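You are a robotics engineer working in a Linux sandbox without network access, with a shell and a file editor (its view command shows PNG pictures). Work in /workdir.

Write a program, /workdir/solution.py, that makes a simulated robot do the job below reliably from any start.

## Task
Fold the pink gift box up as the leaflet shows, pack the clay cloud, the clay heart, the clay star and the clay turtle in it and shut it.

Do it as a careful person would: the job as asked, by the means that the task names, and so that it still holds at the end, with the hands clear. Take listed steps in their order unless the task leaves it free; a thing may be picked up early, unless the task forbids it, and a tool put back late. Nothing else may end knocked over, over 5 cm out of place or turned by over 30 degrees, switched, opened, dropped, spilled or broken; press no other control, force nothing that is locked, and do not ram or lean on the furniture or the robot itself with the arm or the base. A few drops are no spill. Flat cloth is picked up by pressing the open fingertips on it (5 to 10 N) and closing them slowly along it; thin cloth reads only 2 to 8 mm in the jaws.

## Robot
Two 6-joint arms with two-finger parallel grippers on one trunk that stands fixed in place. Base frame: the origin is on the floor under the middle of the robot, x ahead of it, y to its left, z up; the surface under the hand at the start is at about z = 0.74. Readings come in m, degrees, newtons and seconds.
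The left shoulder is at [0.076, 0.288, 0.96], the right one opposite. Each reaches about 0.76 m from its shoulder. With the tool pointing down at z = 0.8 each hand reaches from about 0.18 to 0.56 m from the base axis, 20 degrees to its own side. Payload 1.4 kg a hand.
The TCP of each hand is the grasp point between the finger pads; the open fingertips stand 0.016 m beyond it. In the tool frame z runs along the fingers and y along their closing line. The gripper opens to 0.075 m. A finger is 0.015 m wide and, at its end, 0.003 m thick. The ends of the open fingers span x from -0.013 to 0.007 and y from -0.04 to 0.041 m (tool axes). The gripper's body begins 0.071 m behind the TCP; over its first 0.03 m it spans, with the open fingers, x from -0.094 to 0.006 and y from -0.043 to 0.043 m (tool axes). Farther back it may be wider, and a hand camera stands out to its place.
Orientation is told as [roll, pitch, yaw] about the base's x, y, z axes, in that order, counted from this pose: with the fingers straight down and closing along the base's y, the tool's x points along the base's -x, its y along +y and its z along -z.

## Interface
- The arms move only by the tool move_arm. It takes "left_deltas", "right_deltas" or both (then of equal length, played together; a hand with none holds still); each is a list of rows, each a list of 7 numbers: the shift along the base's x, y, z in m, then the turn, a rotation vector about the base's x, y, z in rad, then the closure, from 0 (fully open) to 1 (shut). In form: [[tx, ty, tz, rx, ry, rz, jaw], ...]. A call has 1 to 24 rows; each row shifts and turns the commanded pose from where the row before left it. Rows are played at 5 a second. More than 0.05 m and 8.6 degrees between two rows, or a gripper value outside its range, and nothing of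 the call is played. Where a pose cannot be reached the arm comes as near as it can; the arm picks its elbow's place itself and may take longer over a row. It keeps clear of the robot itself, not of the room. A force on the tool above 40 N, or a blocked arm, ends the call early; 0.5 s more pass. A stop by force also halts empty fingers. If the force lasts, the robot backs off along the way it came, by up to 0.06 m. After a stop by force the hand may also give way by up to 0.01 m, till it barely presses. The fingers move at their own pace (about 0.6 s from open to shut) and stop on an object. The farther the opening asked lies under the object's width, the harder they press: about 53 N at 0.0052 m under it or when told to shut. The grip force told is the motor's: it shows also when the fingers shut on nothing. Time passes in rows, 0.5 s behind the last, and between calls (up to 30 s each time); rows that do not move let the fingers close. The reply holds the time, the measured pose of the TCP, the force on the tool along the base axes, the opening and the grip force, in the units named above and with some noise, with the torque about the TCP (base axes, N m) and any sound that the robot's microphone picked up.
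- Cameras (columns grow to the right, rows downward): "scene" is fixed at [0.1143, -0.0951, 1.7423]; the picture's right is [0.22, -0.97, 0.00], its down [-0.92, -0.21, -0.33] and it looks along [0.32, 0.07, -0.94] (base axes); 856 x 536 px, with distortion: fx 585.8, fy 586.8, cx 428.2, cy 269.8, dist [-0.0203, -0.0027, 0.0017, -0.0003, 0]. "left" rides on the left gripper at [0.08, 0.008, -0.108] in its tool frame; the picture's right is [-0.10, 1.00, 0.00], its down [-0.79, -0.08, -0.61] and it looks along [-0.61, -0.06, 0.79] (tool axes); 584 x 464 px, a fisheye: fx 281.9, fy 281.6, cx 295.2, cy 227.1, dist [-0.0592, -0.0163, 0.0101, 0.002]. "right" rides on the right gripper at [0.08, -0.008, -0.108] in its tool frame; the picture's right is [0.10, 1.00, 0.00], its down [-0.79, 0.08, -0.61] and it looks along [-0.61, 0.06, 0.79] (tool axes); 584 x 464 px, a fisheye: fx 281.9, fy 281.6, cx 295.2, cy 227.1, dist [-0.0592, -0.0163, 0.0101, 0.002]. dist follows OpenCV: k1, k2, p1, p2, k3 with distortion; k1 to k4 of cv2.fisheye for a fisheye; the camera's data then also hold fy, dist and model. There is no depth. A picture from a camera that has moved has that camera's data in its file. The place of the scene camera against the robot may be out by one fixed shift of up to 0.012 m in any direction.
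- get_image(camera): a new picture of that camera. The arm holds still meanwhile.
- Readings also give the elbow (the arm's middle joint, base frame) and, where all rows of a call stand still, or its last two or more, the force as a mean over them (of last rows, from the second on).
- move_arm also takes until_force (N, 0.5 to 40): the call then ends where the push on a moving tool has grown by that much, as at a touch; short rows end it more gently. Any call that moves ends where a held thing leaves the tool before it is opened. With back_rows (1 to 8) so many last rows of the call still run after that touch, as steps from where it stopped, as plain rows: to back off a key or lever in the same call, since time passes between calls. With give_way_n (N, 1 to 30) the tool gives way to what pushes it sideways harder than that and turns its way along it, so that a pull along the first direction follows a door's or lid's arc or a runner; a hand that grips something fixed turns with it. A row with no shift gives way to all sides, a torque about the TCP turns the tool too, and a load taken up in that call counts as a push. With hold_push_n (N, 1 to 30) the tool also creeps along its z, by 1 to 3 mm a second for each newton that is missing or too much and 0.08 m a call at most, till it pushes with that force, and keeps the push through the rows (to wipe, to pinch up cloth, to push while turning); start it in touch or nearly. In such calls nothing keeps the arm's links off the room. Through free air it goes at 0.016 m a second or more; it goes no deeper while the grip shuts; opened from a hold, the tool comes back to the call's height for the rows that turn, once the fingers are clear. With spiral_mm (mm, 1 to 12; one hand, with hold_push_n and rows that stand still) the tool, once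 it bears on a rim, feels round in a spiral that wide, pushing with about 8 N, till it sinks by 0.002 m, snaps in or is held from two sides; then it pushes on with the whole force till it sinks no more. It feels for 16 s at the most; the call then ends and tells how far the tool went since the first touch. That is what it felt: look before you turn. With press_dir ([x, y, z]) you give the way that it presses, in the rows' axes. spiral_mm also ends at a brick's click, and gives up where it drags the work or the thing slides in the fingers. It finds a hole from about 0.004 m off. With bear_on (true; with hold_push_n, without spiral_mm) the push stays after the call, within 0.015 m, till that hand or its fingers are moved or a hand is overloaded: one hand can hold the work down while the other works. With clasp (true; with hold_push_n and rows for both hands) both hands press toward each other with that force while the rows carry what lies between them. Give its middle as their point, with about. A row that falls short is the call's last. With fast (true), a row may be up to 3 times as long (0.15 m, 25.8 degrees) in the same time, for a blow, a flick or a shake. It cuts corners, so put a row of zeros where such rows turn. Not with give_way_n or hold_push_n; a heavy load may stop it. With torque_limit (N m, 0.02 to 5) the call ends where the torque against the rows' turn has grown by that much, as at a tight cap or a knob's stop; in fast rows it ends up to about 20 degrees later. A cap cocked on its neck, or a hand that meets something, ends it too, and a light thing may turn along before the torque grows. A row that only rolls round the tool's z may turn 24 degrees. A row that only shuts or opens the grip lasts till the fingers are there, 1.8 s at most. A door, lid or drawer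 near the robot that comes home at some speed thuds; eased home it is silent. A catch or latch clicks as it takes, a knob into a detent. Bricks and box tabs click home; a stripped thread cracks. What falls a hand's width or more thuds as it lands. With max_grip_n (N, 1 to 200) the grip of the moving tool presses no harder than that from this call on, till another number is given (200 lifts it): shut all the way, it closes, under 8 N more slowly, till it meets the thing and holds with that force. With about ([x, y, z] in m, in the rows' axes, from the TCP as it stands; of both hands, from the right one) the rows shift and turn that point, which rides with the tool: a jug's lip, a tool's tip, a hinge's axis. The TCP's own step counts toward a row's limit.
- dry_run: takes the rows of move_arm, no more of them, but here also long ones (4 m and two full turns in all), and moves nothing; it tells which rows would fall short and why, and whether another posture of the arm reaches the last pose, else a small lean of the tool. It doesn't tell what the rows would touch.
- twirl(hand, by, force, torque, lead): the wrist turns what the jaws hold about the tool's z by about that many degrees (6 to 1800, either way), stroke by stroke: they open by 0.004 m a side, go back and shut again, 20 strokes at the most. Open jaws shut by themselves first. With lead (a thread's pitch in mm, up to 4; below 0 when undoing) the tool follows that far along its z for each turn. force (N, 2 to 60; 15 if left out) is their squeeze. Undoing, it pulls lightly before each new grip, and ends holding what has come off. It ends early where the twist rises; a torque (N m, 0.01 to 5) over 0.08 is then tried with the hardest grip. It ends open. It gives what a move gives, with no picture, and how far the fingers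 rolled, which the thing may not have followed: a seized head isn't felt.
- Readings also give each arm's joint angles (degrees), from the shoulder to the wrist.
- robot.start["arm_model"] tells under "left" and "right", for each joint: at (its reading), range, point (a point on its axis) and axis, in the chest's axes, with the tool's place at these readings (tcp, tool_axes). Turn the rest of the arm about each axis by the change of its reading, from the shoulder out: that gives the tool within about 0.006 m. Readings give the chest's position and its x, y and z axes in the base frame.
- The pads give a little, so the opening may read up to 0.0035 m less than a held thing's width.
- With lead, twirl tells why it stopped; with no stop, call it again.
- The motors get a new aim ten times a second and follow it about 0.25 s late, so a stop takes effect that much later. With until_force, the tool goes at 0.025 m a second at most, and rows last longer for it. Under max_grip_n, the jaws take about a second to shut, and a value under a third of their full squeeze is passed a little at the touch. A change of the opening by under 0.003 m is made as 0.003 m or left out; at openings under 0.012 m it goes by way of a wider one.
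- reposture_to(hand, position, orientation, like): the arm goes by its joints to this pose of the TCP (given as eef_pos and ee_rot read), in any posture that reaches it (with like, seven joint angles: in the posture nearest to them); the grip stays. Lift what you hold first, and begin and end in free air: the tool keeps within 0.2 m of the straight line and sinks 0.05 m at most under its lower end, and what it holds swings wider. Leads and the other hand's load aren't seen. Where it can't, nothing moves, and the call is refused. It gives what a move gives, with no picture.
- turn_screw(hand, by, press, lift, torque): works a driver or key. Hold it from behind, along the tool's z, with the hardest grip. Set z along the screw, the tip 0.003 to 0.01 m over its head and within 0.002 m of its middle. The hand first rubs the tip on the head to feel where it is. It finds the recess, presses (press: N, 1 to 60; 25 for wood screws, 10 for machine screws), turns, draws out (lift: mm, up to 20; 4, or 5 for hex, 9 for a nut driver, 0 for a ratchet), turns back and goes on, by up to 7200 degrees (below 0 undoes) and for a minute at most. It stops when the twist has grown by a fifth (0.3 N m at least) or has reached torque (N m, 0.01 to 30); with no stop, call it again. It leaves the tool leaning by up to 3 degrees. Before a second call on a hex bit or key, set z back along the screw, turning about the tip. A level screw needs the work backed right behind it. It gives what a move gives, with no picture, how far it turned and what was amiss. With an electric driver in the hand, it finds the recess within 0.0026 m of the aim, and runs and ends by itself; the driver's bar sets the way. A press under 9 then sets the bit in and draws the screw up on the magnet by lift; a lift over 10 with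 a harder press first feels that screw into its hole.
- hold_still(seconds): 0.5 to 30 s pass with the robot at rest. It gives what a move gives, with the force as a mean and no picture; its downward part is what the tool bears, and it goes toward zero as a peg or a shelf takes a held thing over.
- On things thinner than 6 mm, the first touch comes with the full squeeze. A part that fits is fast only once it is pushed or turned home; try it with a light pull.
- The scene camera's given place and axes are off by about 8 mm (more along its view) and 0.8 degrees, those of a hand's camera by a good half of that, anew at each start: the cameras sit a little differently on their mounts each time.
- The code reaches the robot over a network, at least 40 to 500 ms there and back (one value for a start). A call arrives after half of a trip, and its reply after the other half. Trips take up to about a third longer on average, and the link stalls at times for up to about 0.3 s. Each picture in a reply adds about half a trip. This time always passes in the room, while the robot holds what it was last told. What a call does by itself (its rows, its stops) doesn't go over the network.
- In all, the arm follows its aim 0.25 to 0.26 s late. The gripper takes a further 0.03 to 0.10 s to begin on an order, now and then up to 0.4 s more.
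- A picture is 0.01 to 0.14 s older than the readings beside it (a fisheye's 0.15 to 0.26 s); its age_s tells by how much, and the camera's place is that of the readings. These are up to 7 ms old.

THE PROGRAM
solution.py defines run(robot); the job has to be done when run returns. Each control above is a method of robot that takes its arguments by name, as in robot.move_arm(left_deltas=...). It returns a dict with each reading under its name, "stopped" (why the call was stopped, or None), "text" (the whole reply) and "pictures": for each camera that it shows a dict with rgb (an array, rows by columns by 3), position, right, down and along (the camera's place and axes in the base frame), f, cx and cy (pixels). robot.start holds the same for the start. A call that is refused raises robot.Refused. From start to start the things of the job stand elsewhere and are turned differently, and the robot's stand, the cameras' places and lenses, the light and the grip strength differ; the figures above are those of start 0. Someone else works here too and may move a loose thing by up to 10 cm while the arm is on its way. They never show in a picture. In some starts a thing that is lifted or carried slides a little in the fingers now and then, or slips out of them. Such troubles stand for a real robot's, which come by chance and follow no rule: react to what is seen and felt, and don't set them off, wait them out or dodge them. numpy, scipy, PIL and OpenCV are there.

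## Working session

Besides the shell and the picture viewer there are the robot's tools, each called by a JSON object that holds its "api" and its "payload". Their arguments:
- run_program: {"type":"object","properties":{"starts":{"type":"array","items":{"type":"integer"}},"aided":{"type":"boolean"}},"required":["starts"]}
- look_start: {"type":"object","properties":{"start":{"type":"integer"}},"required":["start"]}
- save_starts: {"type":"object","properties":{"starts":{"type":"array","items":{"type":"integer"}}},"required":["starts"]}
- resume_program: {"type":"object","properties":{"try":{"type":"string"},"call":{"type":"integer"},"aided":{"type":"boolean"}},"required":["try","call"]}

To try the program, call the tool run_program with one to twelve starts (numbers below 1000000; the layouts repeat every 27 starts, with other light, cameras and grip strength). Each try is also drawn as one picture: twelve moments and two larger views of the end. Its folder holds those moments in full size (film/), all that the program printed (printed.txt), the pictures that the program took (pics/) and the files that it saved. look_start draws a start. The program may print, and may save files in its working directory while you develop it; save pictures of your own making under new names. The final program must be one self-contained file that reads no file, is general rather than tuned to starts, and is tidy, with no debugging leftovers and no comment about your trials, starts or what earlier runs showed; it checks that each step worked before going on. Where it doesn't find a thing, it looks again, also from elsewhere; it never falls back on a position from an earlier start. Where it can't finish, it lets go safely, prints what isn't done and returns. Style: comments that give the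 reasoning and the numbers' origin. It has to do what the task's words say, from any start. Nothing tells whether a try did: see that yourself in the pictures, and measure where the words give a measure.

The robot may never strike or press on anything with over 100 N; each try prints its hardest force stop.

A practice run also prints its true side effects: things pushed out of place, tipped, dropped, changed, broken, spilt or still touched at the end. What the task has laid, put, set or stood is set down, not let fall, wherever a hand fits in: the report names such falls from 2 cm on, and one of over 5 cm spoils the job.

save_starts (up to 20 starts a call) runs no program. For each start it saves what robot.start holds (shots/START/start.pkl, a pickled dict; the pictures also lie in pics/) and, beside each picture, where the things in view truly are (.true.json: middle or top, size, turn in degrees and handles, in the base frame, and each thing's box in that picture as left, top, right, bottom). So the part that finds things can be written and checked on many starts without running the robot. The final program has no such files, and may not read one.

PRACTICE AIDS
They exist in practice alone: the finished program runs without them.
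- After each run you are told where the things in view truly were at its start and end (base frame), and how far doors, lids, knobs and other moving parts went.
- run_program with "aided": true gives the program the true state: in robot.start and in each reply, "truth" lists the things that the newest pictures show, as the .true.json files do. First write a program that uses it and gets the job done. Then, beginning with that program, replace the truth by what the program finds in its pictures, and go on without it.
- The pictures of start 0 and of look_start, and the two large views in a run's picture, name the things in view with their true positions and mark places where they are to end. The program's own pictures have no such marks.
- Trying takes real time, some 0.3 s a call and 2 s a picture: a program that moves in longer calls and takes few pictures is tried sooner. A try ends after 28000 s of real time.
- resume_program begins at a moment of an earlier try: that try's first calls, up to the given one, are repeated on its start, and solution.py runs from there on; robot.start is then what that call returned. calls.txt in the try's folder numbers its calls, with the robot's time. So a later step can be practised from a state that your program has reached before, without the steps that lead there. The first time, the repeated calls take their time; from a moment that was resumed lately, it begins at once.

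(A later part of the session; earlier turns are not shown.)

```bash
cd /workdir; cat src/f_steps.py
```

```text
# ---------------------------------------------------------------------------
# The leaflet's steps
# ---------------------------------------------------------------------------
PROP = 58  # degrees by which the flat blank is tilted at first
PROPPED = 20  # a side that rests at this angle props the blank up far enough
SCOOPED = 15  # and at this one it lets a finger get under it
SQUEEZE = 10.5  # N against its cut edge meanwhile
BACK = kept(90 - 22)  # where the back wall rests; led by the lid's far end, it lags by 22 degrees
DWELL = 7  # s; a crease takes about this long to keep what it can of a fold


def ray(degrees):
    """In crease axes: the way that a panel points at this angle."""
    sin, cos = sincos(degrees)
    return np.array([cos, 0, sin])


class Stance:
    """Poses of a hand whose jaws open across a crease of the floor, in the card's axes."""

    def __init__(self, name, facing, lean, along=0.0):
        self.name, self.axes = name, PANELS[name].axes
        self.facing, self.lean, self.along = facing, lean, along

    def aim(self, place, rise, finger=0.0, force=(0, 0, 0), opening=None):
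        """Puts a fingertip at a place in the crease's axes; the hand rises from it at this angle.

        finger: -1 for the outer finger, 1 for the inner one, 0 for the middle between them.
        """
        sin, cos = sincos(self.lean)
        z = self.facing * LEFT * sin - ray(rise) * cos
        x = -self.facing * LEFT * cos - ray(rise) * sin
        y = np.cross(z, x)
        # A leaning finger touches with its corner on the camera's side.
        point = TIP + [0.006 * (self.lean > 0), finger * (opening or 0) / 2 * (y @ ray(rise + 90)), 0]
        tool = pose(np.column_stack([x, y, z]), place + self.along * LEFT) @ shift(-point)
        return Aim(tool, force, point, opening).within(self.axes)

    def at_edge(self, angle, force=(0, 0, 0), off=(0, 0, 0)):
        """The outer finger against a side's cut edge, with the blank tilted about the opposite side's crease."""
        place = 0.2045 * ray(angle) - 0.153 * AHEAD - CARD / 2 * ray(angle + 90)
        return self.aim(place + off, 80 + 0.3 * angle, -1, force, 0.025)

    def lifting(self, angle, squeeze):
        """Friction on the edge holds half of the squeeze; the far crease yields to 1.5 N there."""
        return self.at_edge(angle, np.interp(angle, [0, 13], [-3, 1.5]) * ray(angle + 90) - squeeze * ray(angle))


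def propped(shape, name, angle):
    """The blank tilted up about a side's crease, while that side stays on the table."""
    return shape.bent({name: angle}).at(hinge(PANELS[name].crease, PANELS[name].axis, -angle))


# Rolling the front over, step by step: the front's angle, that of rim and inner wall together, how far out on the
# inner wall the inner fingertip is (mm), how the hand rises from it, and the opening (mm; 0 puts the outer finger
# against the front). The front comes up till it meets the ears. Rim and inner wall have equally strong creases 7 mm
# apart; the rim's is to yield first, so the finger keeps near it and then slides down the inner wall, pulling at it.
CURL = [(32, 0, 20, 58, 22), (50, 0, 20, 63, 34), (65, 0, 22, 68, 40), (78, 4, 26, 70, 40), (88, 12, 30, 70, 44),
        (89, 32, 30, 68, 58), (89, 52, 28, 66, 68), (89, 70, 22, 64, 68), (88, 86, 19, 62, 64), (87, 102, 21, 62, 52),
        (87, 118, 25, 64, 0), (87, 134, 30, 70, 0)]


def curl_steps(front, turned):
    """A wall that was rolled over before has sprung back to a hook, which the open jaws take from above."""
    if turned < 60:
        return CURL
    # The front stays upright only if the tabs stand on the floor.
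    if front > 78:
        return CURL[-1:]
    out = np.interp(turned, [70, 105], [28, 45])
    return [(front, turned, out, 62, 70), ((front + 90) / 2, turned + 10, 0.8 * out, 62, 66),
            *(step for step in CURL if step[1] > min(turned + 10, 100))]


def curl(stance, front, turned, out, rise, opening):
    place = (0.051 * ray(front) + 0.007 * ray(front + min(0.85 * turned, 90)) + out / 1000 * ray(front + turned)
             - CARD / 2 * ray(front + turned + 90) + 0.003 * max(0, 1 - turned / 90) * AHEAD)
    touching = (CARD / 2 - place @ ray(front - 90)) / sincos(rise + 90 - front)[0]
    return stance.aim(place, rise, 1, opening=opening / 1000 or touching)


def lid_at(shape, swing):
    """As the lid is pushed, the back wall goes first, till it meets the ears."""
    lid = max(shape.angles["lid"], swing - 88)
    return shape.bent({"back": swing - lid, "lid": lid})


# The lid is shut with the jaws as a fork over the bend between lid and flap. One fingertip bears on the lid, and the
# other finger's pad lies flat on the flap, which is thus bent by just 180 degrees less the hand's slant to the lid.
SLANT = 68
INSIDE = 169  # at this swing the flap is 14 mm inside the box, and the finger on it is just over the rim
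ALONE = 116  # from this swing of back and lid together, the table's friction can hold the box


def fork(stance, shape, swing, opening, out=0.042, slant=SLANT):
    """The fingertip on the lid is so far from the bend. Early on, the finger's pad carries the lid's end."""
    rise = max(swing, ALONE) - slant
    lid = inverse(stance.axes) @ lid_at(shape, swing).axes("lid")
    out -= max(0, rise - swing) / 4000  # while the flap points at the hand's body
    place = apply(lid, np.array([0.1535, 0, -CARD / 2])) - out * ray(max(swing, rise))
    # Either crease takes 0.26 N m at most, 0.12 m from the fork. A push along the lid turns that force downward.
    force = np.interp(swing - shape.angles["back"] - shape.angles["lid"], [0, 55, 68], [0, 1.5, 2.2])
    push = np.interp(swing, [ALONE, 140, 180], [4, 1.8, 0]) * (opening < OPEN)
    return stance.aim(place, rise, -1, force * lid[:3, 2] - push * lid[:3, 0], opening)


class Folder(Worker):
    def plan_first_side(self, name, held, slides):
        shape, ways = self.shape(), []
        # The crease lags 9 degrees behind the finger, and the blank's weight takes 6 of those that it keeps.
        keeps = shape.angles[held] if shape.angles[held] >= PROPPED else kept(PROP - 9)
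        first = 2 * (shape.angles[held] >= PROPPED)  # a side that has kept a fold props the blank without a lift
        high, low = propped(shape, held, PROP), propped(shape, held, min(keeps - 6, 17))
        shapes = [shape, high, low, low, shape.bent({name: 55, held: keeps})]
        for arm, facing, lean, slant, twist in itertools.product(
                self.arms, (1, -1), (0, 15), (14, 26, 38), (0, 12, 24)):
            stance, grip = Stance(name, facing, lean), pinch(name, 0, 0.026, -facing * slant, -facing)
            loads = [stance.lifting(angle, SQUEEZE) for angle in (0, PROP)]
            taking = low.bent({name: max(twist, shape.angles[name])}).frames[name] @ grip
            taking = shift(apply(low.frames[name] @ grip, TIP) - apply(taking, TIP)) @ taking
            tools = [loads[0].tool, loads[1].tool, backed(taking, HOVER), taking, shapes[-1].frames[name] @ grip]
            ways.append(Way(arm, tools[first:], shapes[first:], [0.025, 0.025, 0.06, 0.06, 0.003][first:], NAMES,
                            twist / 200, name=name, held=held, stance=stance, loads=loads[first:] + [Aim(taking)]))
        spot = PANELS[held].crease[:2] + 0.014 * PANELS[held].outward[:2]
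        # The steps that follow need the lid to point away from the robot, so a blank that lies crosswise is turned now.
        return self.choose(ways, self.presses([spot], [propped(shape, held, 0), high, low][first:], 14), slides,
                           heading=np.interp(self.fickle, [0.3, 0.4], [60, 180]))

    def first_side(self):
        """Nothing stands up yet to be gripped, and no finger gets under the flat card.

        So one hand holds a side down, and the other lifts the whole blank by the opposite cut edge, till that side's
        crease keeps it propped up. Then it pinches the raised side in the air.
        """
        pairs = [pair for pair in (SIDES, SIDES[::-1]) if self.card.angles[pair[0]] < self.card.angles[pair[1]] + 6]
        slides = self.any_slides()
        plan = self.best_of(lambda pair: self.plan_first_side(*pair, slides), pairs)
        self.bring(plan)
        way, helper = plan.way, plan.helper
        arm, low, flat = way.arm, way.shapes[-2], self.card.angles[way.held] < PROPPED
        self.park(*self.arms)
        if flat:
            self.hover(arm, way.stance.at_edge(0, off=(0.02, 0, 0.025)).tool, 0.025)
        self.press(helper)
        # If the finger slips, the edge has mostly kept a little height, and the next lift gets under it.
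        if flat and not any(self.prop_up(way, helper.arm) for _ in range(3)):
            raise Trouble("the blank slips off the finger")
        self.believe(self.card.bent({way.held: way.shapes[-1].angles[way.held]}))
        self.travel(arm, self.card.frame @ way.tools[-3], OPEN, card=low.at(self.card.frame @ low.frame))
        self.move({arm: self.on_card(way.tools[-2])})
        self.clamp(arm)
        self.lift_off(helper.arm)
        self.move({arm: self.on_card(Aim(way.tools[-1], -2 * UP))})
        self.fold_side(arm, way.name, 55)

    def prop_up(self, way, helper):
        """One lift by the cut edge; tells whether the finger has kept it to the top."""
        def edge(*where, **more):
            return self.on_card(way.stance.at_edge(*where, **more))

        arm, hold, rest = way.arm, helper.aim, way.shapes[2].angles[way.held]
        lifts = [self.on_card(way.stance.lifting(angle, SQUEEZE)) for angle in np.linspace(0, PROP, 9)]
        self.move({arm: edge(0, off=(0.016, 0, 0.015))})
        # The fingertip has to meet the edge at its very foot, so it stays pressed on the table till it is there.
        self.move({arm: [edge(0, (0, 0, -down), (0.008, 0, 0)) for down in (0, 6)]}, step=0.005)
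        bracing = hold.pushing(hold.force - 0.3 * lifts[0].force * [1, 1, 0])
        self.move({arm: edge(0, (-SQUEEZE, 0, -6)), helper: bracing}, step=0.004, rest=1)
        for part, angle in ((lifts[:4], 3 / 8 * PROP), (lifts[4:], PROP)):
            self.move({arm: part}, step=0.006)
            if norm(apply(arm.tool, arm.point) - apply(arm.aim.tool, arm.point)) > 0.03:
                self.move({arm: [edge(angle, off=(0, 0, 0.015)), edge(angle, off=(0.03, 0, 0.015))], helper: hold})
                return False
        self.wait(DWELL)
        self.move({arm: [edge(PROP - 14, -4 * ray(PROP - 14)), edge(rest + 8), edge(rest + 8, off=(0.02, 0, 0.012))],
                   helper: hold})
        return True

    def fold_side(self, arm, name, now):
        """Folds a pinched side far over, so that it rests upright; the table bears the floor."""
        self.believe(self.card.bent({name: now}))
        grip = inverse(self.card.frames[name]) @ arm.aim.tool
        self.holder = Way(arm, np.eye(4), [self.shape()], wall=name, grip=grip)
        self.park(self.other(arm))
        top, deepest, rest = 141, 152, 90
        shapes = [self.shape().bent({name: angle}) for angle in (now, rest, 115, top)]
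        # The hand's body can go no lower than to the top angle, but a side that leans out lifts its ears into the
        # rim's way. So the jaws open a little, and the upper fingertip presses on till the edge is on the lower one.
        axes = PANELS[name].axes
        out = apply(inverse(axes) @ grip, TIP + np.outer([-0.009, 0.006], AHEAD))[:, 0].min()
        opening = CARD + (0.051 - out) * sincos(deepest - top)[0]
        lower = out * (ray(deepest) - ray(top)) + (opening - CARD) / 2 * ray(top + 90)
        tools = [shape.frames[name] @ grip for shape in shapes]
        push = axes[:3, :3] @ (24 * ray(deepest + 104))
        pressing = Aim(shift(axes[:3, :3] @ lower) @ tools[-1], push, opening=opening)
        # Where there is no room for the whole push, a part of it will do.
        ways = [Way(arm, tools, shapes, 0.003, NAMES, cost, wall=name, grip=grip, loads=loads, give=0.17)
                for loads, cost in (([pressing], 0), ([], 0.7))]
        self.bring(self.choose(ways, slides=self.slides(ways[:1])))

        def aims(first, last, down):
            return [Aim(self.card.bent({name: angle}).frames[name] @ grip, -down * UP, opening=0)
                    for angle in np.linspace(first, last, 9)[1:]]

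        self.move({arm: aims(now, top, 3)})
        # An arm that yields too far to the push is stopped as blocked; then it pushes less.
        for share in (1, 0.6, 0.3):
            with contextlib.suppress(Trouble):
                self.loosely(arm, self.on_card(pressing.pushing(share * push)), step=0.003, rest=2)
                break
        self.wait(DWELL)
        back = aims(top, rest, 1)
        self.loosely(arm, back[0], step=0.004, rest=2)
        self.move({arm: back[1:] + aims(rest, rest, 0)[:1]}, step=0.016)
        self.check_grip(arm)
        # On the way its ears have borne on the flat front and back, and stand a little outward now.
        ears = {ear: -10 for ear in FOLDS if PANELS[ear].parent == name and self.card.angles[ear] < 30}
        self.believe(self.card.bent({name: rest} | ears), 0.008)

    def pinch_ways(self, name, grips, paths, costs=None, twisted=False):
        """Each grip on a panel with each path of shapes. If twisted, the hand comes turned as for the second shape."""
        ways = []
        for shapes, cost in zip(paths, costs or [0] * len(paths)):
            frames = np.array([shape.frames[name] for shape in shapes])
            result = {fold: angle for fold, angle in shapes[-1].angles.items() if angle != self.card.angles[fold]}
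            for grip in grips:
                tools = frames @ grip
                if twisted:
                    tools[0] = shift(apply(tools[0], TIP) - apply(tools[1], TIP)) @ tools[1]
                tools = [backed(tools[0], HOVER), *tools, backed(tools[-1], HOVER)]
                openings = [AROUND] * 2 + [0.003] * (len(shapes) - 1) + [0.03]
                ways += [Way(arm, tools, [shapes[0], *shapes, shapes[-1]], openings, [name], cost, name=name, grip=grip,
                             twisted=twisted, lifted=None, result=result) for arm in self.arms]
        return ways

    def follow(self, way, shapes, **options):
        """Leads the pinched panel through these shapes; the holding hand keeps the floor on the table."""
        fine = [a.toward(b, share) for a, b in zip(shapes, shapes[1:]) for share in (0.25, 0.5, 0.75, 1)]
        self.move({way.arm: [self.on_card(shape.frames[way.name] @ way.grip) for shape in fine]} | self.holding(fine),
                  **options)
        self.check_grip(way.arm)

    def holding(self, shapes):
        """The path of the holding hand, if there is one."""
        holder = self.holder
        if not holder:
            return {}
        aims = [Aim(shape.frames[holder.wall] @ holder.actual, -3 * UP * (shape.frame[2, 2] > 0.999))
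                for shape in shapes]
        return {holder.arm: [self.on_card(aim) for aim in aims]}
< truncated lines 252-307 >
...})
        self.let_go()
        self.fold_side(way.arm, name, 55)

    def side(self, name):
        if self.card.angles[name] > 35:
            way = max(self.wall_grips([name]), key=lambda way: self.margins(way, self.card.frame[None])[0])
            self.take(way)
            self.fold_side(way.arm, name, self.card.angles[name])
        else:
            self.scoop(name)

    def ears(self, names):
        """Step 3: folds whichever of these ears is the easiest to get at."""
        shape, slides = self.shape(), self.any_slides()

        def plan(name):
            # The back wall jams on ears that stand out; the front is rolled over them with more force.
            now, top = shape.angles[name], 152 if "back" in name else 142
            outer = np.sign(PANELS[name].axis[1] * -PANELS[name].crease[1])  # which way the ear's top edge lies
            grips = [pinch(name, 0, 0.04, outer * slant, outer * flip)
                     for slant, flip in ((90, 1), (102, 1), (114, 1), (78, 1), (66, 1), (62, -1), (50, -1))]
            # The flat back springs up beside an ear that stands out, and the two edges lock like blunt scissors,
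            # unless the side leans in till the ear is over the back.
            side, inward, twists = PANELS[name].parent, 16 * ("back" in name), (0, 15, 28)
            paths = [[shape.bent({name: angle, side: max(shape.angles[side], 88 + lean if lean else 0)})
                      for angle, lean in ((now, 0), (now + twist, inward), (max(now + twist, 10) + 2, inward * 0.8),
                                          (50, 0), (100, 0), (top, 0), (kept(top), 0))] for twist in twists]
            ways = self.pinch_ways(name, grips, paths, [twist / 200 for twist in twists], twisted=True)
            return self.plan_crease(ways, [side for side in SIDES if side != PANELS[name].parent], slides)

        self.crease(self.best_of(plan, names))

    def raise_front(self):
        """Step 4. The hand on a side lifts the blank's front end, so that the other can pinch the front by a corner."""
        shape = self.shape()
        shapes = [shape.bent({"front": angle}).at(hinge(np.array([0.33, 0, 0]), LEFT, pitch))
                  for angle, pitch in ((shape.angles["front"], 9), (30, 5), (55, 0), (78, 0), (kept(72), 0))]
        grips = [pinch("front", 0.054 * s, 0.032, slant * s, flip)
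                 for s in (1, -1) for slant in (30, 38, 46, 54) for flip in (1, -1)]
        ways = self.pinch_ways("front", grips, [shapes])
        for way in ways:
            # The held side and the arm yield, so that the corner hangs some 0.035 m low; that takes 5 degrees more.
            way.touches, way.lifted = ["front", "rim", "inner"], shape.at(hinge(np.array([0.33, 0, 0]), LEFT, 9 + 5))
        self.crease(self.plan_crease(ways, SIDES))

    def front(self):
        """Step 5: rim and inner wall roll over the ears, and the tabs click."""
        shape, ways = self.shape(), []
        up = shape.bent({"front": 85})
        over = shape.bent({"front": 88, "rim": 90, "inner": 90})
        turned = shape.angles["rim"] + shape.angles["inner"]
        steps = curl_steps(shape.angles["front"], turned)
        for arm, facing, lean, along in itertools.product(self.arms, (1, -1), (0, 14, 26), (-0.02, 0, 0.02)):
            stance = Stance("front", facing, lean, along)
            aims = [curl(stance, *steps[0]).within(shift(-0.04 * AHEAD if turned < 60 else 0.04 * UP)),
                    *(curl(stance, *CURL[n]) for n in (4, 8, -1)),
                    stance.aim(0.004 * UP, 90, opening=0.009)]
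            ways.append(Way(arm, [aim.tool for aim in aims], [shape, up, up, over, over],
                            [aim.opening for aim in aims], NAMES, abs(along) + lean / 400, stance=stance))
        spots = list(itertools.product((0.02, 0.04), (-0.025, 0.025)))
        plan = self.choose(ways, self.presses(spots, [shape], 20), self.any_slides())
        way, helper, arm, stance = plan.way, plan.helper, plan.way.arm, plan.way.stance
        self.bring(plan)
        self.let_go()
        self.park(arm)
        self.press(helper)
        self.hover(arm, way.tools[0], way.openings[0])
        force = np.zeros(3)
        self.believe(self.card.bent({"front": kept(85)}))
        for step in steps:
            force = self.steer(arm, self.on_card(curl(stance, *step)), force)
        self.lock(arm, stance)

    def lock(self, arm, stance):
        """Squeezes the rolled wall together and presses its tabs into their slots."""
        def wall(inward, height, down=0, opening=0):
            return self.on_card(stance.aim(np.array([-inward, 0, height]), 90, 0, -down * UP, opening))

        # The tabs have to ride over the floor, and friction locks them unless the finger is at the inner wall's foot.
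        self.loosely(arm, [self.on_card(stance.aim(np.array([-0.026, 0, 0.005]), 90, 1, -down * UP, 0.029))
                           for down in (9, 0)], step=0.005)
        arm.wanted_opening = 0
        self.loosely(arm, arm.aim, rest=5, max_grip_n=40)
        self.loosely(arm, wall(0.0035, 0.005), step=0.005, rest=2)
        # Front, ear and inner wall read 8.5 mm together.
        if not 0.007 < arm.opening < 0.012 or apply(arm.tool, TIP)[2] > TABLE + 0.02:
            raise Trouble("the inner wall is not down")
        # The soft arm has gone to where the wall really is.
        felt = (arm.tool - arm.aim.tool)[:3, 3] @ self.card.frame[:3, 0]
        self.believe(self.card.at(self.card.frame @ shift(felt * AHEAD)))
        # Sliding down with a light grip, the pads draw the tabs into the slots; without that the wall springs back.
        loose = arm.opening + 0.003
        for _ in range(3):
            self.loosely(arm, wall(0.0035, 0.005, 0, loose), rest=2)
            self.loosely(arm, wall(0.0035, 0.017, 0, loose), rest=1)
            self.loosely(arm, wall(0.0035, 0.017), rest=6, max_grip_n=13)
            self.loosely(arm, [wall(0.0035, 0.003, down) for down in (24, 24, 5)], step=0.005)
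            if self.locked:
                break
        self.loosely(arm, wall(0.0035, 0.004, 0, 0.02), rest=3)
        self.believe(self.card.bent(dict.fromkeys(TRAY, 90)), doubt=4)
        # The rim still slopes up to its inner crease; that ridge is pressed level.
        for inward in (0.0055, 0.008, 0.003):
            self.move({arm: wall(inward, 0.068, opening=arm.wanted_opening)})
            self.jaws(arm, 0)
            self.settle(arm)
            self.move({arm: [wall(inward, 0.052, down) for down in (0, 8, 15, 22)]}, step=0.005, rest=2)
            self.lift_off(arm)
            if self.locked:
                break
        else:
            raise Trouble("the tabs have not clicked")
        # The hand on the floor is close to the back ears, and the next step depends on these.
        helper = self.other(arm)
        self.lift_off(helper)
        self.believe(self.card.bent(dict.fromkeys(BACK_EARS, 86)), 0.003, BACK_EARS, 10)
        self.park(arm)
        self.travel(helper, backed(helper.aim.tool, 0.06), OPEN)
        self.look(helper)

    def back(self):
        """Step 6. The hand on the front wall tilts the tray, so that the other can pinch the lid's far end."""
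        shape = self.shape()
        flat = shape.angles["back"] + shape.angles["lid"] < 15
        start = shape.at(hinge(np.array([-0.083, 0, 0]), -LEFT, 15)) if flat else shape
        shapes = [start] + [shape.bent({"back": angle}) for angle in (26, 60, 90, BACK)]
        grips = [pinch("flap", along, 0.012, slant, flip) for along in (-0.03, 0.03)
                 for slant in (-75, -55, -35, -15, 15, 35, 55, 75) for flip in (1, -1)]
        ways = self.pinch_ways("flap", grips, [shapes])
        for way in ways:
            way.touches, way.lifted = ["flap", "lid"], start if flat else None
        self.crease(self.plan_crease(ways, ["front"]))

    def wing(self, name):
        """Step 7. A wing that rests short of square lands on a side's top edge, so it is folded far over."""
        shape, now, top = self.shape(), self.card.angles[name], 158
        end = PANELS[name].axis[0]  # along the crease, which way the lid's end lies
        # Only at the wing's outer corner is there room for a finger inside so deep a fold.
        grips = [pinch(name, -end * 0.04, out, -end * slant, -end)
                 for out, slant in ((0.034, 70), (0.033, 62), (0.031, 52), (0.029, 42))]
        paths, costs = [], []
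        # The pinch also leads the springy lid, so that the wrist can reach the whole way; led far down, it stays down.
        for first, last in itertools.product((-12, 0, 18, 36), repeat=2):
            steps = [(now, 0), (now + 8, 0), (now + 20, first), (85, (first + last) / 2), (top, last), (kept(top), 0)]
            # Deep in the fold the hand's body brushes the flat flap, which gives way.
            paths.append([shape.bent({"flap": shape.angles["flap"] - 25 * (angle == top), name: angle,
                                      "back": shape.angles["back"] + more}) for angle, more in steps])
            costs.append(sum(max(more / 800, -more / 120) for more in (first, last)))
        ways = self.pinch_ways(name, grips, paths, costs, twisted=True)
        for way in ways:
            way.touches = [name, "lid", "flap"]
        self.crease(self.plan_crease(ways, ["front"]), ["back", "lid"])

    def flap(self):
        """Step 7. The flap is left well short of square, as only its spring against the inner wall holds the lid."""
        shape, now, back, top = self.shape(), self.card.angles["flap"], self.card.angles["back"], 127
        grips = [pinch("flap", along, 0.025, slant, flip) for along in (-0.02, 0, 0.02)
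                 for slant in (-38, -28, -15, 0, 15, 28, 38) for flip in (1, -1)]
        paths, costs = [], []
        for first, last in itertools.product((back, back + 18, back + 36), (BACK - 7, BACK - 14)):
            steps = [(now, back), (now + 8, back), (now + 20, first), (70, (first + last) / 2), (top, last),
                     (kept(top), min(back, BACK))]
            # Deep in the fold the hand's body may brush the wings, which give way.
            paths.append([shape.bent({"flap": angle, "back": swing} | {wing: 80 for wing in WINGS if angle == top})
                          for angle, swing in steps])
            costs.append((first - back) / 800 + (BACK - 7 - last) / 60)
        ways = self.pinch_ways("flap", grips, paths, costs, twisted=True)
        self.crease(self.plan_crease(ways, ["front"]), ["back", "lid", *WINGS])

    def shut(self):
        """Step 8. One hand holds the front wall till the lid is well past upright; the other does the rest alone."""
        shape = self.shape()
        first = min(shape.angles["back"] + shape.angles["lid"], INSIDE - 9)
        closing, wedged = max(first, ALONE), 0.041
        swings = [first - 8, first, *np.maximum(first, [70, 95, ALONE, 140]), INSIDE, 180]
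        shapes = [lid_at(shape, max(swing, first)) for swing in swings]
        ways = []
        for arm, facing, lean, along in itertools.product(self.arms, (1, -1), (0, 12, 24, 36), (-0.02, 0.02)):
            stance = Stance("back", facing, lean, along)
            aims = [fork(stance, shape, swing, wedged if swing > closing else OPEN) for swing in swings[:-1]]
            aims.append(fork(stance, shape, 180, OPEN, slant=94))
            ways.append(Way(arm, [aim.tool for aim in aims], shapes, [aim.opening for aim in aims], NAMES,
                            lean / 300, stance=stance))
        plan = self.choose(ways, self.wall_grips(["front"], shapes[:5]) if first < ALONE else (), self.any_slides())
        arm, stance = plan.way.arm, plan.way.stance

        def lead(swing, opening, out=0.042, more=0.0):
            """Pushes the lid to this swing, with some more force; gives how far the fingertip lags."""
            aim = self.on_card(fork(stance, shape, swing, opening, out))
            onward = lid_at(self.card, swing).axes("lid")[:3, 2]
            self.loosely(arm, Aim(aim.tool, aim.force + more * onward, aim.point), step=0.008)
            return (apply(aim.tool, aim.point) - apply(arm.tool, aim.point)) @ onward

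        self.bring(plan)
        if plan.helper:
            self.move({self.holder.arm: self.holder.arm.aim.pushing(-3 * UP)})
        else:
            self.let_go()
            self.park(self.other(arm))
        self.hover(arm, backed(plan.way.tools[0], 0.02), OPEN)
        raising = [self.on_card(fork(stance, shape, swing, OPEN)) for swing in np.linspace(first - 8, closing, 12)]
        self.move({arm: raising}, max_grip_n=12)
        # On a lid that lags, the fork would bend the flap so far that it could never hold the lid.
        if lead(closing, OPEN) > 0.009:
            raise Trouble("the lid does not come along")
        self.loosely(arm, self.on_card(fork(stance, shape, closing, wedged)), step=0.004)
        arm.wanted_opening = 0.034
        self.loosely(arm, arm.aim, rest=4)
        self.believe(lid_at(shape, closing).at(self.card.frame))
        self.let_go()
        self.park(self.other(arm))
        more = 0
        for swing in [*np.linspace(closing, INSIDE, 7), INSIDE]:
            # With the pad flat on the flap, the opening tells how deep the bend is in the fork.
            opening = arm.opening
            if opening < arm.wanted_opening + 0.001:
                raise Trouble("the lid's end is not in the fork")
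            out = (opening - 0.75 * CARD) / sincos(SLANT)[0]
            # The squeeze also turns the lid back, and the arm yields to that by some 4 mm for each N.
            more = np.clip(more + lead(swing, opening, out, more) / 0.005, 0, 5)
        # The jaws open ahead of the hand's turn, which lifts the one finger over the rim; else they would cant.
        leaving = [self.on_card(fork(stance, shape, INSIDE + lower, min(OPEN, opening + wider), out, slant))
                   for lower, wider, slant in ((1, 0.004, SLANT), (2, 0.011, 74), (4, 0.02, 84), (7, 0.03, 90))]
        self.loosely(arm, leaving, step=0.004)
        down = self.on_card(fork(stance, shape, 180, OPEN, out, 94))
        self.loosely(arm, [down, down.pushing(-7 * UP)], step=0.006, rest=2)
        self.wait(DWELL)
        self.lift_off(arm)
        self.check_lid()

    def press_lid(self):
        """A lid that stands ajar with its flap inside is pressed home."""
        shape = self.shape()
        way = self.choose(self.presses([(-0.045, -0.02), (-0.045, 0.02)], [lid_at(shape, 180)], 14, 0.054),
                          slides=()).way
        way.tools = shift(0.03 * UP) @ way.tools
        self.park(self.other(way.arm))
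        self.press(way)
        self.wait(DWELL)
        self.lift_off(way.arm)
        self.check_lid()

    def check_lid(self):
        """From straight above, an open tray looks much like a shut box; so it is looked at from all round."""
        self.believe(self.card.bent({"back": 88, "lid": 90, "flap": 88}), 0.005, ["back", "lid"], 30)
        self.look_round()
```

```bash
cd /workdir; sed -n 250,310p src/f_steps.py; cat dev/kin.sh; cat dev/build.sh
```

```text
                for shape in shapes]
        return {holder.arm: [self.on_card(aim) for aim in aims]}

    def pinch_first(self, way):
        """Takes a panel between the fingers; gives the shapes that it is to go through from there."""
        arm, holder, shape = way.arm, self.holder, self.shape()
        if holder:
            self.move({holder.arm: holder.arm.aim.pushing(-3 * UP)})
        self.hover(arm, way.tools[0], OPEN if way.lifted else AROUND)
        if holder:
            # The look may have shifted the card as believed; the holding hand is not to drag it after.
            holder.actual = inverse(self.card.frames[holder.wall]) @ holder.arm.aim.tool
        if way.lifted:
            # A panel that lies on the table is got at by tilting the card with the holding hand.
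            self.move(self.holding([shape.toward(way.lifted, share) for share in (0.25, 0.5, 0.75, 1)]))
        self.move({arm: [self.on_card(tool) for tool in way.tools[:2]]})
        self.settle(arm, 0.003)
        self.clamp(arm, self.on_card(way.tools[1 + way.twisted]))
        return way.shapes[1 + way.twisted:-1]

    def plan_crease(self, ways, walls, slides=None):
        shapes = ways[0].lifted and [ways[0].lifted, *ways[0].shapes[1:]]
        return self.choose(ways, self.wall_grips(walls, shapes), slides or self.any_slides())

    def crease(self, plan, strained=()):
        """Pinches a panel, leads it through its path, dwells at the last but one shape and lets it go at the last."""
        way = plan.way
        self.bring(plan)
        shapes = self.pinch_first(way)
        self.follow(way, shapes[:-1], step=0.016)
        if norm(apply(way.arm.tool, TIP) - apply(way.arm.aim.tool, TIP)) > 0.03:
            raise Trouble(f"the {way.name} does not come along")
        self.wait(DWELL)
        self.follow(way, shapes[-2:], step=0.022)
        self.open_and_leave(way.arm)
        self.believe(self.card.bent(way.result), 0.005, strained)
        self.look(way.arm)

    def scoop(self, name):
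        """This side has kept enough of a fold for a finger to get under it, just above the table."""
        shape, axes, ways = self.shape(), PANELS[name].axes, []
        edge = 0.051 * ray(shape.angles[name])
        for pitch in (35, 45, 55):
            depth = np.clip((edge[2] - 0.005) / sincos(pitch)[0], 0.014, 0.025)
            tips = edge - depth * ray(pitch) + (AROUND / 2 - 0.002) * ray(pitch + 90)
            grips = [pinch(name, 0, 0.051 - depth, slant, np.sign(slant)) for slant in (-38, -28, -18, 18, 28, 38)]
            path = [shape, shape.bent({name: pitch}), shape.bent({name: 55})]
            for way in self.pinch_ways(name, grips, [path], [10 * (0.025 - depth)], twisted=True):
                under = shift(apply(axes, tips) - apply(way.tools[1], TIP)) @ way.tools[1]
                way.tools = np.array([shift(0.025 * axes[:3, 0]) @ backed(under, 0.035), under, *way.tools[2:]])
                ways.append(way)
        plan = self.plan_crease(ways, [side for side in SIDES if self.card.angles[side] > 45])
        way = plan.way
        self.bring(plan)
        if not plan.helper:
            self.park(self.other(way.arm))
        self.follow(way, self.pinch_first(way))
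        self.move({way.arm: way.arm.aim.pushing(-3 * UP)})
        self.let_go()
        self.fold_side(way.arm, name, 55)

#!/bin/sh
cd /workdir; S="$1"; shift; for n in $S; do echo $n; done | xargs -P 2 -I{} sh -c "timeout 400 python3 dev/kin.py {} $* 2>&1 | tail -12"
#!/bin/sh
# build.sh [python line with dev settings]   |   build.sh final
cd /workdir; cat src/[a-g]_*.py > solution.py
[ "$1" = final ] || { echo "$1" >> solution.py; cat dev/x_log.py >> solution.py; }
python3 -m py_compile solution.py
```

```bash
cd /workdir; cat src/g_job.py
```

```text
# ---------------------------------------------------------------------------
# The figures, and the job as a whole
# ---------------------------------------------------------------------------
YAWS = np.arange(0, 360, 15)
LOAD = [(0, 0, 0.004, 0.015)]  # a figure between the fingers, as a ball
LEANS = (0, 7, 14)  # a dome tends to squirt out of jaws that lean, so a lean costs much
FIGURE_GRIP = 12


def grasps(places, yaws, lean):
    """Poses that have the middle of the pads at a figure's flanks, and the fingers' lowest corner on the table."""
    sin, cos = sincos(yaws)
    behind = np.interp(lean, [0, 54], [0.011, -0.002]) * np.column_stack([cos, sin, 0 * sin])
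    return upright((places - behind) * [1, 1, 0] + TABLE * UP, yaws, lean) @ shift([-0.006, 0, 0])


def remoteness(places):
    """How far places are from the middle of the ground that the card sweeps as it is turned round."""
    return norm(places[..., :2] - [0.44, -0.1])


def raised(tool, height):
    """A hand that leans far is near the end of its reach, so it also draws back as it rises."""
    level = tool[..., :3, 2] * [1, 1, 0]
    return shift(height * (UP - level * np.interp(norm(level), [0.45, 0.7], [0, 0.7])[..., None])) @ tool


def over(tool):
    """The camera is to see the figure from above, also when the hand leans."""
    return raised(tool, np.interp(tool[2, 2], [-1, -0.6], [0.05, 0.095]))


class Packer(Folder):
    def __init__(self, robot):
        super().__init__(robot)
        self.left_end = self.right_end = None  # between these the table is known to bear a figure
        self.aside = None  # at this remoteness a figure is out of the card's way
        self.left_lying = set()  # figures for which there is no better place
        self.packer = None  # the arm for which the open box has been placed
        self.set_down = set(FIGURES)  # all but those that have slipped out of a hand since

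    def best_pose(self, arm, name, tools, opening, costs):
        """Of these poses at the table, the best one, and its score."""
        margins = np.min([self.margin(arm, raised(tools, height)) for height in (0.01, 0.07)]
                         + [(arm.spare(tools) + 2) / 15], 0)
        hand, figures, best = hand_balls(opening), self.figure_balls(name), (-np.inf, None)
        other = self.other(arm)
        parked = other.balls(other.solve(parking(other))[0])
        for index in np.argsort(np.where(margins > 0, costs - margins, np.inf))[:200]:
            if margins[index] <= 0 or margins[index] - costs[index] <= best[0]:
                break
            balls = arm.balls(arm.solve(tools[index])[0], hand)
            margin = min(margins[index], apart(balls, figures) / 0.008 + 0.5 + 4 * self.fickle,
                         apart(balls, parked) / 0.04 - 1.5,
                         (self.from_room(balls[:, :3]) - balls[:, 3]).min() / 0.02,
                         self.card.clearance(balls[balls[:, 2] - balls[:, 3] > TABLE + 0.012]) / 0.009)
            if margin > 0 and margin - costs[index] > best[0]:
                best = margin - costs[index], tools[index]
        return best

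    def plan_drag(self, name):
        """A hand, its pose with the fingertips on the figure's far flank, and the way to pull."""
        place, others = self.figures[name].place, self.figure_balls(name)
        arm = min(self.arms, key=lambda arm: norm((place - arm.chain.foot)[:2]))
        out = np.degrees(np.arctan2(*(place - arm.chain.foot)[1::-1]))
        pulls = []
        for angle, length in itertools.product(range(-170, 181, 10), np.arange(0.04, 0.3, 0.02)):
            end = place - length * about(UP, out + angle) @ AHEAD
            path = np.column_stack([np.linspace(place, end, 12)[1:], np.full(11, Figure.radius)])
            if self.right_end < end[1] < self.left_end + 0.01 and end[0] > 0.24:
                hand = np.array([[*end + 0.08 * UP, 0.06]])
                crowded = (max(0, -self.card.clearance(path)) + max(0, -apart(path, others))
                           + 0.2 * max(0, 0.02 - apart(path[-1:], others), -self.card.clearance(hand)))
                # An upright hand reaches 0.44 m with ease, and keeps off the stand from x = 0.3 on.
                amiss = max(0, norm((end - arm.chain.foot)[:2]) - 0.44) + 3 * max(0, 0.3 - end[0])
                pulls.append((6 * amiss + abs(angle) / 250 + length + 90 * crowded + self.fickle * self.chance.random(),
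                              angle, length))
        # At the very end of reach the camera would touch the table first, unless the hand rolls.
        leans, rolls, shares, beyond = np.array(list(itertools.product(
            range(12, 66, 4), (0, -25, 25, -50, 50), (0, 0.5, 1), (0.022, 0.014, 0.008, 0.003, -0.002)))).T
        for _, angle, length in sorted(pulls)[:40]:
            pull, headings = -length * about(UP, out + angle) @ AHEAD, out + shares * angle
            tips = place - beyond[:, None] * unit(pull)
            tools = upright(tips, headings + rolls, leans, headings + 180) @ shift([-0.006, 0, 0])
            costs = 40 * (0.022 - beyond) + np.abs(rolls) / 200 + leans / 150 + (1 - shares) * abs(angle) / 200
            costs[self.margin(arm, shift(pull) @ raised(tools, 0.01)) < 0] = np.inf
            tool = self.best_pose(arm, name, tools, 0.014, costs)[1]
            if tool is not None:
                return arm, tool, pull
        raise Trouble(f"no way to reach the {name}")

    def look_at(self, name, plan, opening):
        """Goes over the figure as plan(arms) tells, looks, and follows it if it is elsewhere; gives the last plan."""
        arm, tool, more = plan(self.arms)
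        self.park(self.other(arm))
        for number in range(4):
            before = self.figures[name].place
            self.travel(arm, over(tool), opening)
            self.figures[name].spread = 0.05
            if name not in self.look(arm, strict=False):
                self.missing.add(name)
                raise Trouble(f"the {name} is not where it was seen")
            if number and norm(self.figures[name].place - before) < 0.012:
                return arm, shift(self.figures[name].place - before) @ tool, more
            arm, tool, more = plan([arm])
            if norm(gap(over(tool), arm.tool) * [1, 1, 1, 0.03, 0.03, 0.03]) < 0.03:
                return arm, tool, more
        raise Trouble(f"the {name} does not stay where it was seen")

    def drag(self, name):
        """Rakes a figure nearer. Two fingertips a little apart keep it between them; a rolled hand uses them shut."""
        arm, tool, pull = self.look_at(name, lambda arms: self.plan_drag(name), 0.045)
        self.move({arm: Aim(raised(tool, 0.028), opening=0.014 * (abs(tool[2, 1]) < 0.1))}, rest=1)
        self.settle(arm, 0.002)
        self.loosely(arm, [Aim(shift(0.015 * UP) @ tool), Aim(tool, -2.5 * UP)], step=0.006, rest=2)
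        pulling = 1.5 * unit(pull) - 2.5 * UP
        self.loosely(arm, [Aim(tool, pulling), Aim(shift(pull) @ tool, pulling)], step=0.008)
        self.figures[name].place[:2] += pull[:2]
        self.figures[name].spread = 0.05
        end = shift(pull) @ tool
        self.loosely(arm, [Aim(shift(0.03 * UP) @ end), Aim(over(end), opening=0.045)])
        self.believe(self.card, 0.005)
        self.look(arm, strict=False)

    def plan_grasp(self, name, arm, lean):
        figure = self.figures[name]
        turns = np.abs((YAWS - np.degrees(np.arctan2(*-arm.tool[1::-1, 0])) + 180) % 360 - 180) / 900
        costs = [figure.awkwardness(yaw) for yaw in YAWS] + turns + self.fickle * self.chance.random(len(YAWS))
        return self.best_pose(arm, name, grasps(figure.place, YAWS, lean), 0.07, costs)

    def plan_carry(self, name, spots, costs, arms):
        """A hand, a grasp, and where it sets the figure down; it leans alike both times, so the figure lands flat."""
        places, yaws, plans = np.repeat(spots, len(YAWS[::2]), 0), np.tile(YAWS[::2], len(spots)), []
        for arm, lean in itertools.product(arms, LEANS):
            first, grasp = self.plan_grasp(name, arm, lean)
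            if grasp is not None:
                second, down = self.best_pose(arm, name, grasps(places, yaws, lean), 0.048,
                                              np.repeat(costs, len(YAWS[::2])))
                if down is not None:
                    plans.append((first + second - lean / 14, arm, grasp, down))
        if not plans:
            raise Trouble(f"no way to carry the {name}")
        return max(plans, key=lambda plan: plan[0])[1:]

    def carry(self, name, targets):
        """Takes a figure to the best of the spots that targets() gives with their costs."""
        def within_reach():
            return max(self.plan_grasp(name, arm, lean)[0] - lean / 14 for arm in self.arms for lean in LEANS) > -0.5

        for left in range(6, -1, -1):
            try:
                if within_reach() or not left:
                    arm, grasp, down = self.look_at(name, lambda arms: self.plan_carry(name, *targets(), arms), 0.07)
                    break
            except Trouble:
                # A near look may show that it is just too far out after all.
                if within_reach() or not left:
                    raise
            self.drag(name)
        self.move({arm: Aim(raised(grasp, 0.022))}, rest=1)
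        self.settle(arm, 0.002)
        self.touch_down(arm, grasp)
        self.taken.add(name)
        self.set_down.discard(name)
        try:
            self.jaws(arm, 0, max_grip_n=FIGURE_GRIP)
            self.wait(0.7)
            self.check_figure(arm, name)
            self.move({arm: Aim(raised(grasp, 0.03))})
            self.check_figure(arm, name)
            inside = self.in_box(down[:3, 3])
            self.travel(arm, raised(down, 0.07 if inside else 0.03), load=LOAD)
            self.check_figure(arm, name)
            self.settle(arm, 0.003)
            self.touch_down(arm, shift(CARD * inside * UP) @ down)
            self.jaws(arm, min(OPEN, arm.opening + 0.014))
            self.set_down.add(name)
        finally:
            self.taken.discard(name)
            self.figures[name].place[:2], self.figures[name].spread = apply(arm.tool, TIP)[:2], 0.05
        self.move({arm: [Aim(raised(down, 0.025)), Aim(over(down))]})
        self.look(arm, strict=False)

    def touch_down(self, arm, tool):
        """The figures are domes, and are held only at their very foot; so the fingertips stay pressed on the table."""
        self.loosely(arm, [Aim(raised(tool, 0.008)), Aim(tool), Aim(tool, -4 * UP)], step=0.004, rest=1)

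    @staticmethod
    def check_figure(arm, name):
        if not 0.012 < arm.opening < 0.06:
            raise Trouble(f"the {name} is not in the {arm.name} hand")

    def way_room(self, places):
        """By how much figures here would be out of the card's way; a blank that lies askew is also turned straight."""
        x, y, heading = flat_place(self.card.frame)
        swept = np.vstack([self.card.at(place_at(x, y, turn)).rims() for turn in np.linspace(heading, 0, 10)])
        return np.minimum(remoteness(places) - self.aside, cdist(places[:, :2], swept[:, :2]).min(1) - Figure.radius)

    def put_aside(self, name):
        """The card needs the whole middle of the table. A hand takes the figure as far from that as it can."""
        def targets():
            spots = np.array(list(itertools.product(np.arange(0.24, 0.55, 0.025), np.arange(
                self.left_end, self.right_end, -0.025), [TABLE + FIGURE_HEIGHT / 2])))
            others = cdist(spots, self.figure_balls(name)[:, :3]).min(1, initial=1)
            card = np.array([self.card.clearance(np.array([[*spot, 0]])) for spot in spots])
            # Short of that, any place will do from which the left hand can take it on; also the box's floor.
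            on_floor = (np.abs(apply(inverse(self.card.frame), spots)[:, :2]) < 0.05).all(1)
            there = self.way_room(spots) > 0.02
            onward = (spots[:, 1] > self.figures[name].place[1] + 0.03) & (spots[:, 0] < 0.5)
            free = (others > 0.062) & ((card > 0.04) | on_floor) & (self.from_room(spots) > 0.055) & (there | onward)
            if not free.any():
                self.left_lying.add(name)
                raise Trouble(f"no free place for the {name}")
            far = 4 * np.maximum(0, norm((spots - self.left.chain.foot)[:, :2]) - 0.42)
            costs = np.where(there, 3 * (remoteness(spots).max() - remoteness(spots)), 0.75 + far) + 0.7 * spots[:, 0]
            return spots[free], costs[free]

        targets()
        self.carry(name, targets)

    def pack(self, name):
        shape = self.shape()
        corners = np.array([(x, y, FIGURE_HEIGHT / 2) for x in (-0.028, 0.03) for y in (-0.031, 0.031)])
        arm = self.arms[int(self.figures[name].place[1] < 0)]
        if name not in self.packed() and (arm is not self.packer or self.fickle):
            tips = np.array([[0, -0.03, 0.01], [0, 0.03, 0.01], [0, 0, 0.09]])
            ways = [Way(arm, upright(tips, yaw, lean), [shape] * 3, 0.045, ["floor"])
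                    for yaw in range(0, 360, 30) for lean in (0, 12)]
            # The lid leans back far, and a hand has to get at the figures beside it.
            self.bring(self.choose(ways, slides=self.any_slides(), berth=0.08))
            self.packer = arm
        self.let_go()

        def targets():
            around = np.array(list(itertools.product((-0.007, 0, 0.007), (-0.007, 0, 0.007), [0])))
            spots = apply(self.card.frame, np.vstack(corners[:, None] + around))
            others = cdist(spots, self.figure_balls(name)[:, :3]).min(1, initial=1)
            # The corners far from the hand are filled first, and well out, so that room is left for the rest.
            costs = 2 * (spots - self.card.frame[:3, 3]) @ unit(self.figures[name].place - self.card.frame[:3, 3]) \
                - 12 * norm((spots - self.card.frame[:3, 3])[:, :2]) + 40 * np.maximum(0, 0.055 - others)
            return spots[others > 0.04], costs[others > 0.04]

        self.carry(name, targets)


SETBACKS = Trouble, ValueError, LookupError  # a fit or a plan that has nothing to go on raises one of the latter two


class Job(Packer):
    def __init__(self, robot):
        super().__init__(robot)
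        self.tries, self.failures = collections.Counter(), collections.Counter()  # by the name of the step

    def views(self, arm):
        """Poses from which a hand sees the table from several sides, and then whatever stands at its back."""
        s = arm.side
        return [upright([0.4, 0.12 * s, 0.93], 0, 20), upright([0.38, 0.13 * s, 0.85], -65 * s, 20),
                upright([0.4, 0.08 * s, 0.86], 0, 35, 90 * s), upright([0.4, 0.05 * s, 0.86], -20 * s, 0),
                upright([0.42, 0.08 * s, 0.98], 12 * s, 52), upright([0.42, 0.3 * s, 0.98], -8 * s, 52)]

    def survey(self):
        """Finds blank, figures and leaflet. The blank's known cut also shows how the arms' readings err."""
        self.park(*self.arms)
        pictures = [self.picture(None)]
        for arm in self.arms:
            for tool in self.views(arm):
                self.travel(arm, tool, OPEN)
                pictures.append(self.picture(arm))
            self.park(arm)
            self.mount_camera(arm, [picture for picture in pictures if picture.arm is arm])
        self.find_blank(pictures[:2] + pictures[7:] + pictures[2:7])
        for picture in pictures:
            self.spot_figures(picture)
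        self.bounds(self.find_leaflet(pictures))

    def search(self):
        """Looks for missing figures from other places each time, since card, leaflet or arm may have hidden them."""
        for arm in self.arms:
            self.park(self.other(arm))
            for x, y in itertools.product((0.31, 0.44), (0.04, 0.24)):
                tip = np.array([x, arm.side * y, 0.95]) + self.chance.uniform(-0.04, 0.04, 3)
                with contextlib.suppress(Trouble):
                    if self.missing:
                        self.travel(arm, upright(tip, self.chance.uniform(-60, 60), self.chance.uniform(0, 25)), OPEN)
                        self.look(arm, strict=False)

    def bounds(self, printed):
        """Room and table go at least as far to the left as the things on it, and the leaflet's print."""
        figures, rims = self.figure_balls()[:, 1], self.card.rims()[:, 1]
        left = max(*figures + 0.06, *printed[:, 1], *rims + 0.03)
        # A figure is kept 0.06 m off that end, or half as far where the table is narrow.
        self.left_end = min(0.41, left - np.interp(left, [0.22, 0.3], [0.03, 0.06]))
        self.room[1] = max(self.room[1], left)
        self.right_end = min(*figures - 0.005, *rims - 0.025)
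        # The card reaches 0.33 m from its floor's middle; a narrow table has no place so far from it.
        self.aside = min(0.38, left + 0.03)
        if self.leaflet is not None and self.leaflet[0][0, 1] < -0.7:
            self.room[0] = min(-0.45, self.right_end - 0.04)  # the leaflet has its back to a wall

    def withdraw(self):
        """Takes the load off both hands, lowers the card or a figure to what is under it, and lets everything go."""
        holder, self.holder = self.holder, None
        for arm in sorted(self.arms, key=lambda arm: bool(holder) and arm is holder.arm):
            with contextlib.suppress(Trouble):
                self.move({arm: Aim(arm.tool, opening=arm.wanted_opening)})
                if holder and arm is holder.arm:
                    self.move({arm: Aim(self.card.frames[holder.wall] @ holder.grip)})
                elif arm.wanted_opening == 0 and arm.opening > 0.016:
                    self.move({arm: Aim(shift((TABLE - apply(arm.tool, TIP)[2]) * UP) @ arm.tool)}, until_force=8)
            with contextlib.suppress(Trouble):
                if arm.wanted_opening < arm.opening - 0.001 or apply(arm.tool, TIP)[2] < TABLE + 0.07 \
                        or self.card and self.card.clearance(arm.balls()) < 0.012:
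                    self.open_and_leave(arm)
                arm.rebase()

    def in_turn(self, step, way):
        """The figures in their order along y; one that is far out or hard to get may need the others gone first."""
        def rank(name):
            place = self.figures[name].place
            far = min(norm((place - arm.chain.foot)[:2]) for arm in self.arms) > 0.6
            return self.failures[step.format(name)] // 2, far, way * place[1]

        return sorted(self.figures, key=rank)

    def next_step(self):
        """What the card and the figures call for next, in the leaflet's order: its name, the deed, and its creases."""
        if self.card is None:
            return "finding the things", self.survey, []
        angles = self.card.angles
        if self.missing:
            return "finding the " + " and the ".join(sorted(self.missing)), self.search, []
        if max(angles.values()) < 10:
            for name in self.in_turn("putting the {} aside", -1):
                if self.way_room(self.figures[name].place[None]) < 0 and name not in self.left_lying:
                    return f"putting the {name} aside", lambda: self.put_aside(name), []
        if not self.locked:
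            low, high = sorted(SIDES, key=angles.get)
            if angles[high] < 45 and angles[low] < SCOOPED:
                return "raising the first side", self.first_side, SIDES
            for name in (high, low):
                # A side that leans out lifts its ears into the rim's way; but after some tries it has to do.
                fussy = self.tries[f"raising the {name}"] < 4 and (
                    angles["front"] < 20 or self.failures["rolling the front over"] > 2)
                if angles[name] < (79 if fussy else 68):
                    return f"raising the {name}", lambda: self.side(name), SIDES
        flat_back = angles["back"] < 20 and max(angles[name] for name in WINGS) < 45
        ears = [name for name in FOLDS if name.endswith("ear") and angles[name] < (83 if "back" in name else 66)]
        if ears and flat_back:
            return f"folding {len(ears)} ears", lambda: self.ears(ears), [*ears, *SIDES]
        if not self.locked:
            if angles["front"] < 20:
                return "raising the front", self.raise_front, ["front"]
            return "rolling the front over", self.front, ["front", "rim", "inner"]
        if not self.taken:
            if flat_back:
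                return "raising the back", self.back, ["back", *BACK_EARS]
            for name in WINGS:
                if angles[name] < (86 if angles["flap"] < 45 else 75):
                    return f"bending the {name}", lambda: self.wing(name), [name, "back", "lid"]
            if angles["flap"] < 60:
                return "bending the flap", self.flap, ["flap", "back", "lid"]
            for name in self.in_turn("packing the {}", 1):
                if not self.in_box(self.figures[name].place) or name not in self.set_down:
                    return f"packing the {name}", lambda: self.pack(name), []
            self.taken = set(FIGURES)
        if angles["back"] + angles["lid"] < INSIDE - 3:
            return "shutting the lid", self.shut, ["back", "lid", "flap"]
        if angles["back"] + angles["lid"] < 177:
            return "pressing the lid home", self.press_lid, ["back", "lid"]
        return None

    def work(self):
        """Does the job; gives the step that could not be done, if any."""
        tries, failures = self.tries, self.failures
        while step := self.next_step():
            name, deed, creases = step
            if tries[name] >= 10 or failures[name] >= 7:
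                return name
            self.fickle = 0.12 * min(failures[name], 4)
            tries[name] += 1
            try:
                deed()
            except Again:
                continue
            except SETBACKS as trouble:
                failures[name] += 1
                print(f"Trouble in {name}: {trouble}")
                self.withdraw()
                if self.card:
                    self.believe(self.card, 0.02, creases, 30)
                    with contextlib.suppress(*SETBACKS):
                        self.look_round()
        return None


def run(robot):
    job = Job(robot)
    try:
        undone = job.work()
    finally:
        job.withdraw()
        with contextlib.suppress(Trouble):
            job.park(*job.arms)
    print(f"Not done: {undone}, and what follows it." if undone else "The box is folded, packed and shut.")
```

```bash
cd /workdir; cp -r src /tmp/src_070pre; time dev/kin.sh "3 17 15 21" v=1 2>&1 | cut -c1-220
```

```text
17 LEFT folding 1 ears 77s robot 542s puclas puheas pustas pustas putuas putuas rafisi:1.59@0.39,-0.17,-6 rafisi:1.00@0.39,-0.17,-6 ralesi:0.13@0.35,-0.11,-46 fo4ea:0.62@0.37,-0.01,-126 fo3ea:0.47@0.45,-0.05,154 fo2ea:0.
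3 ok 93s robot 1255s <t r0.29 l40 ro29 b22> putuas pustas <h r0.53 l52 ro-0 b8> puheas puheas rafisi:1.35@0.42,-0.04,0 rafisi:0.93@0.42,-0.06,10 ralesi:0.84@0.38,0.02,-10 fo4ea:0.56@0.44,0.08,-110 fo3ea:0.44@0.44,-0.10,1
21 ok 75s robot 1124s puheas puclas pustas pustas putuas putuas rafisi:1.55@0.41,-0.16,-2 rafisi:1.00@0.41,-0.16,-2 ralesi:0.39@0.37,-0.02,-22 fo4ea:0.53@0.37,-0.04,-22 fo3ea:0.52@0.43,-0.16,-122 fo2ea:-0.20@0.45,-0.14,1
15 ok 97s robot 1086s puheas putuas putuas <s r0.68 l56 ro39 b22> pustas pustas rafisi:0.94@0.41,-0.08,10 ralesi:0.85@0.39,-0.02,-20 fo4ea:0.53@0.39,0.02,-120 fo3ea:0.47@0.45,0.02,160 fo2ea:0.33@0.35,-0.04,50 fo1ea:0.26@
real	2m55.883s
user	5m37.230s
sys	0m4.247s
```

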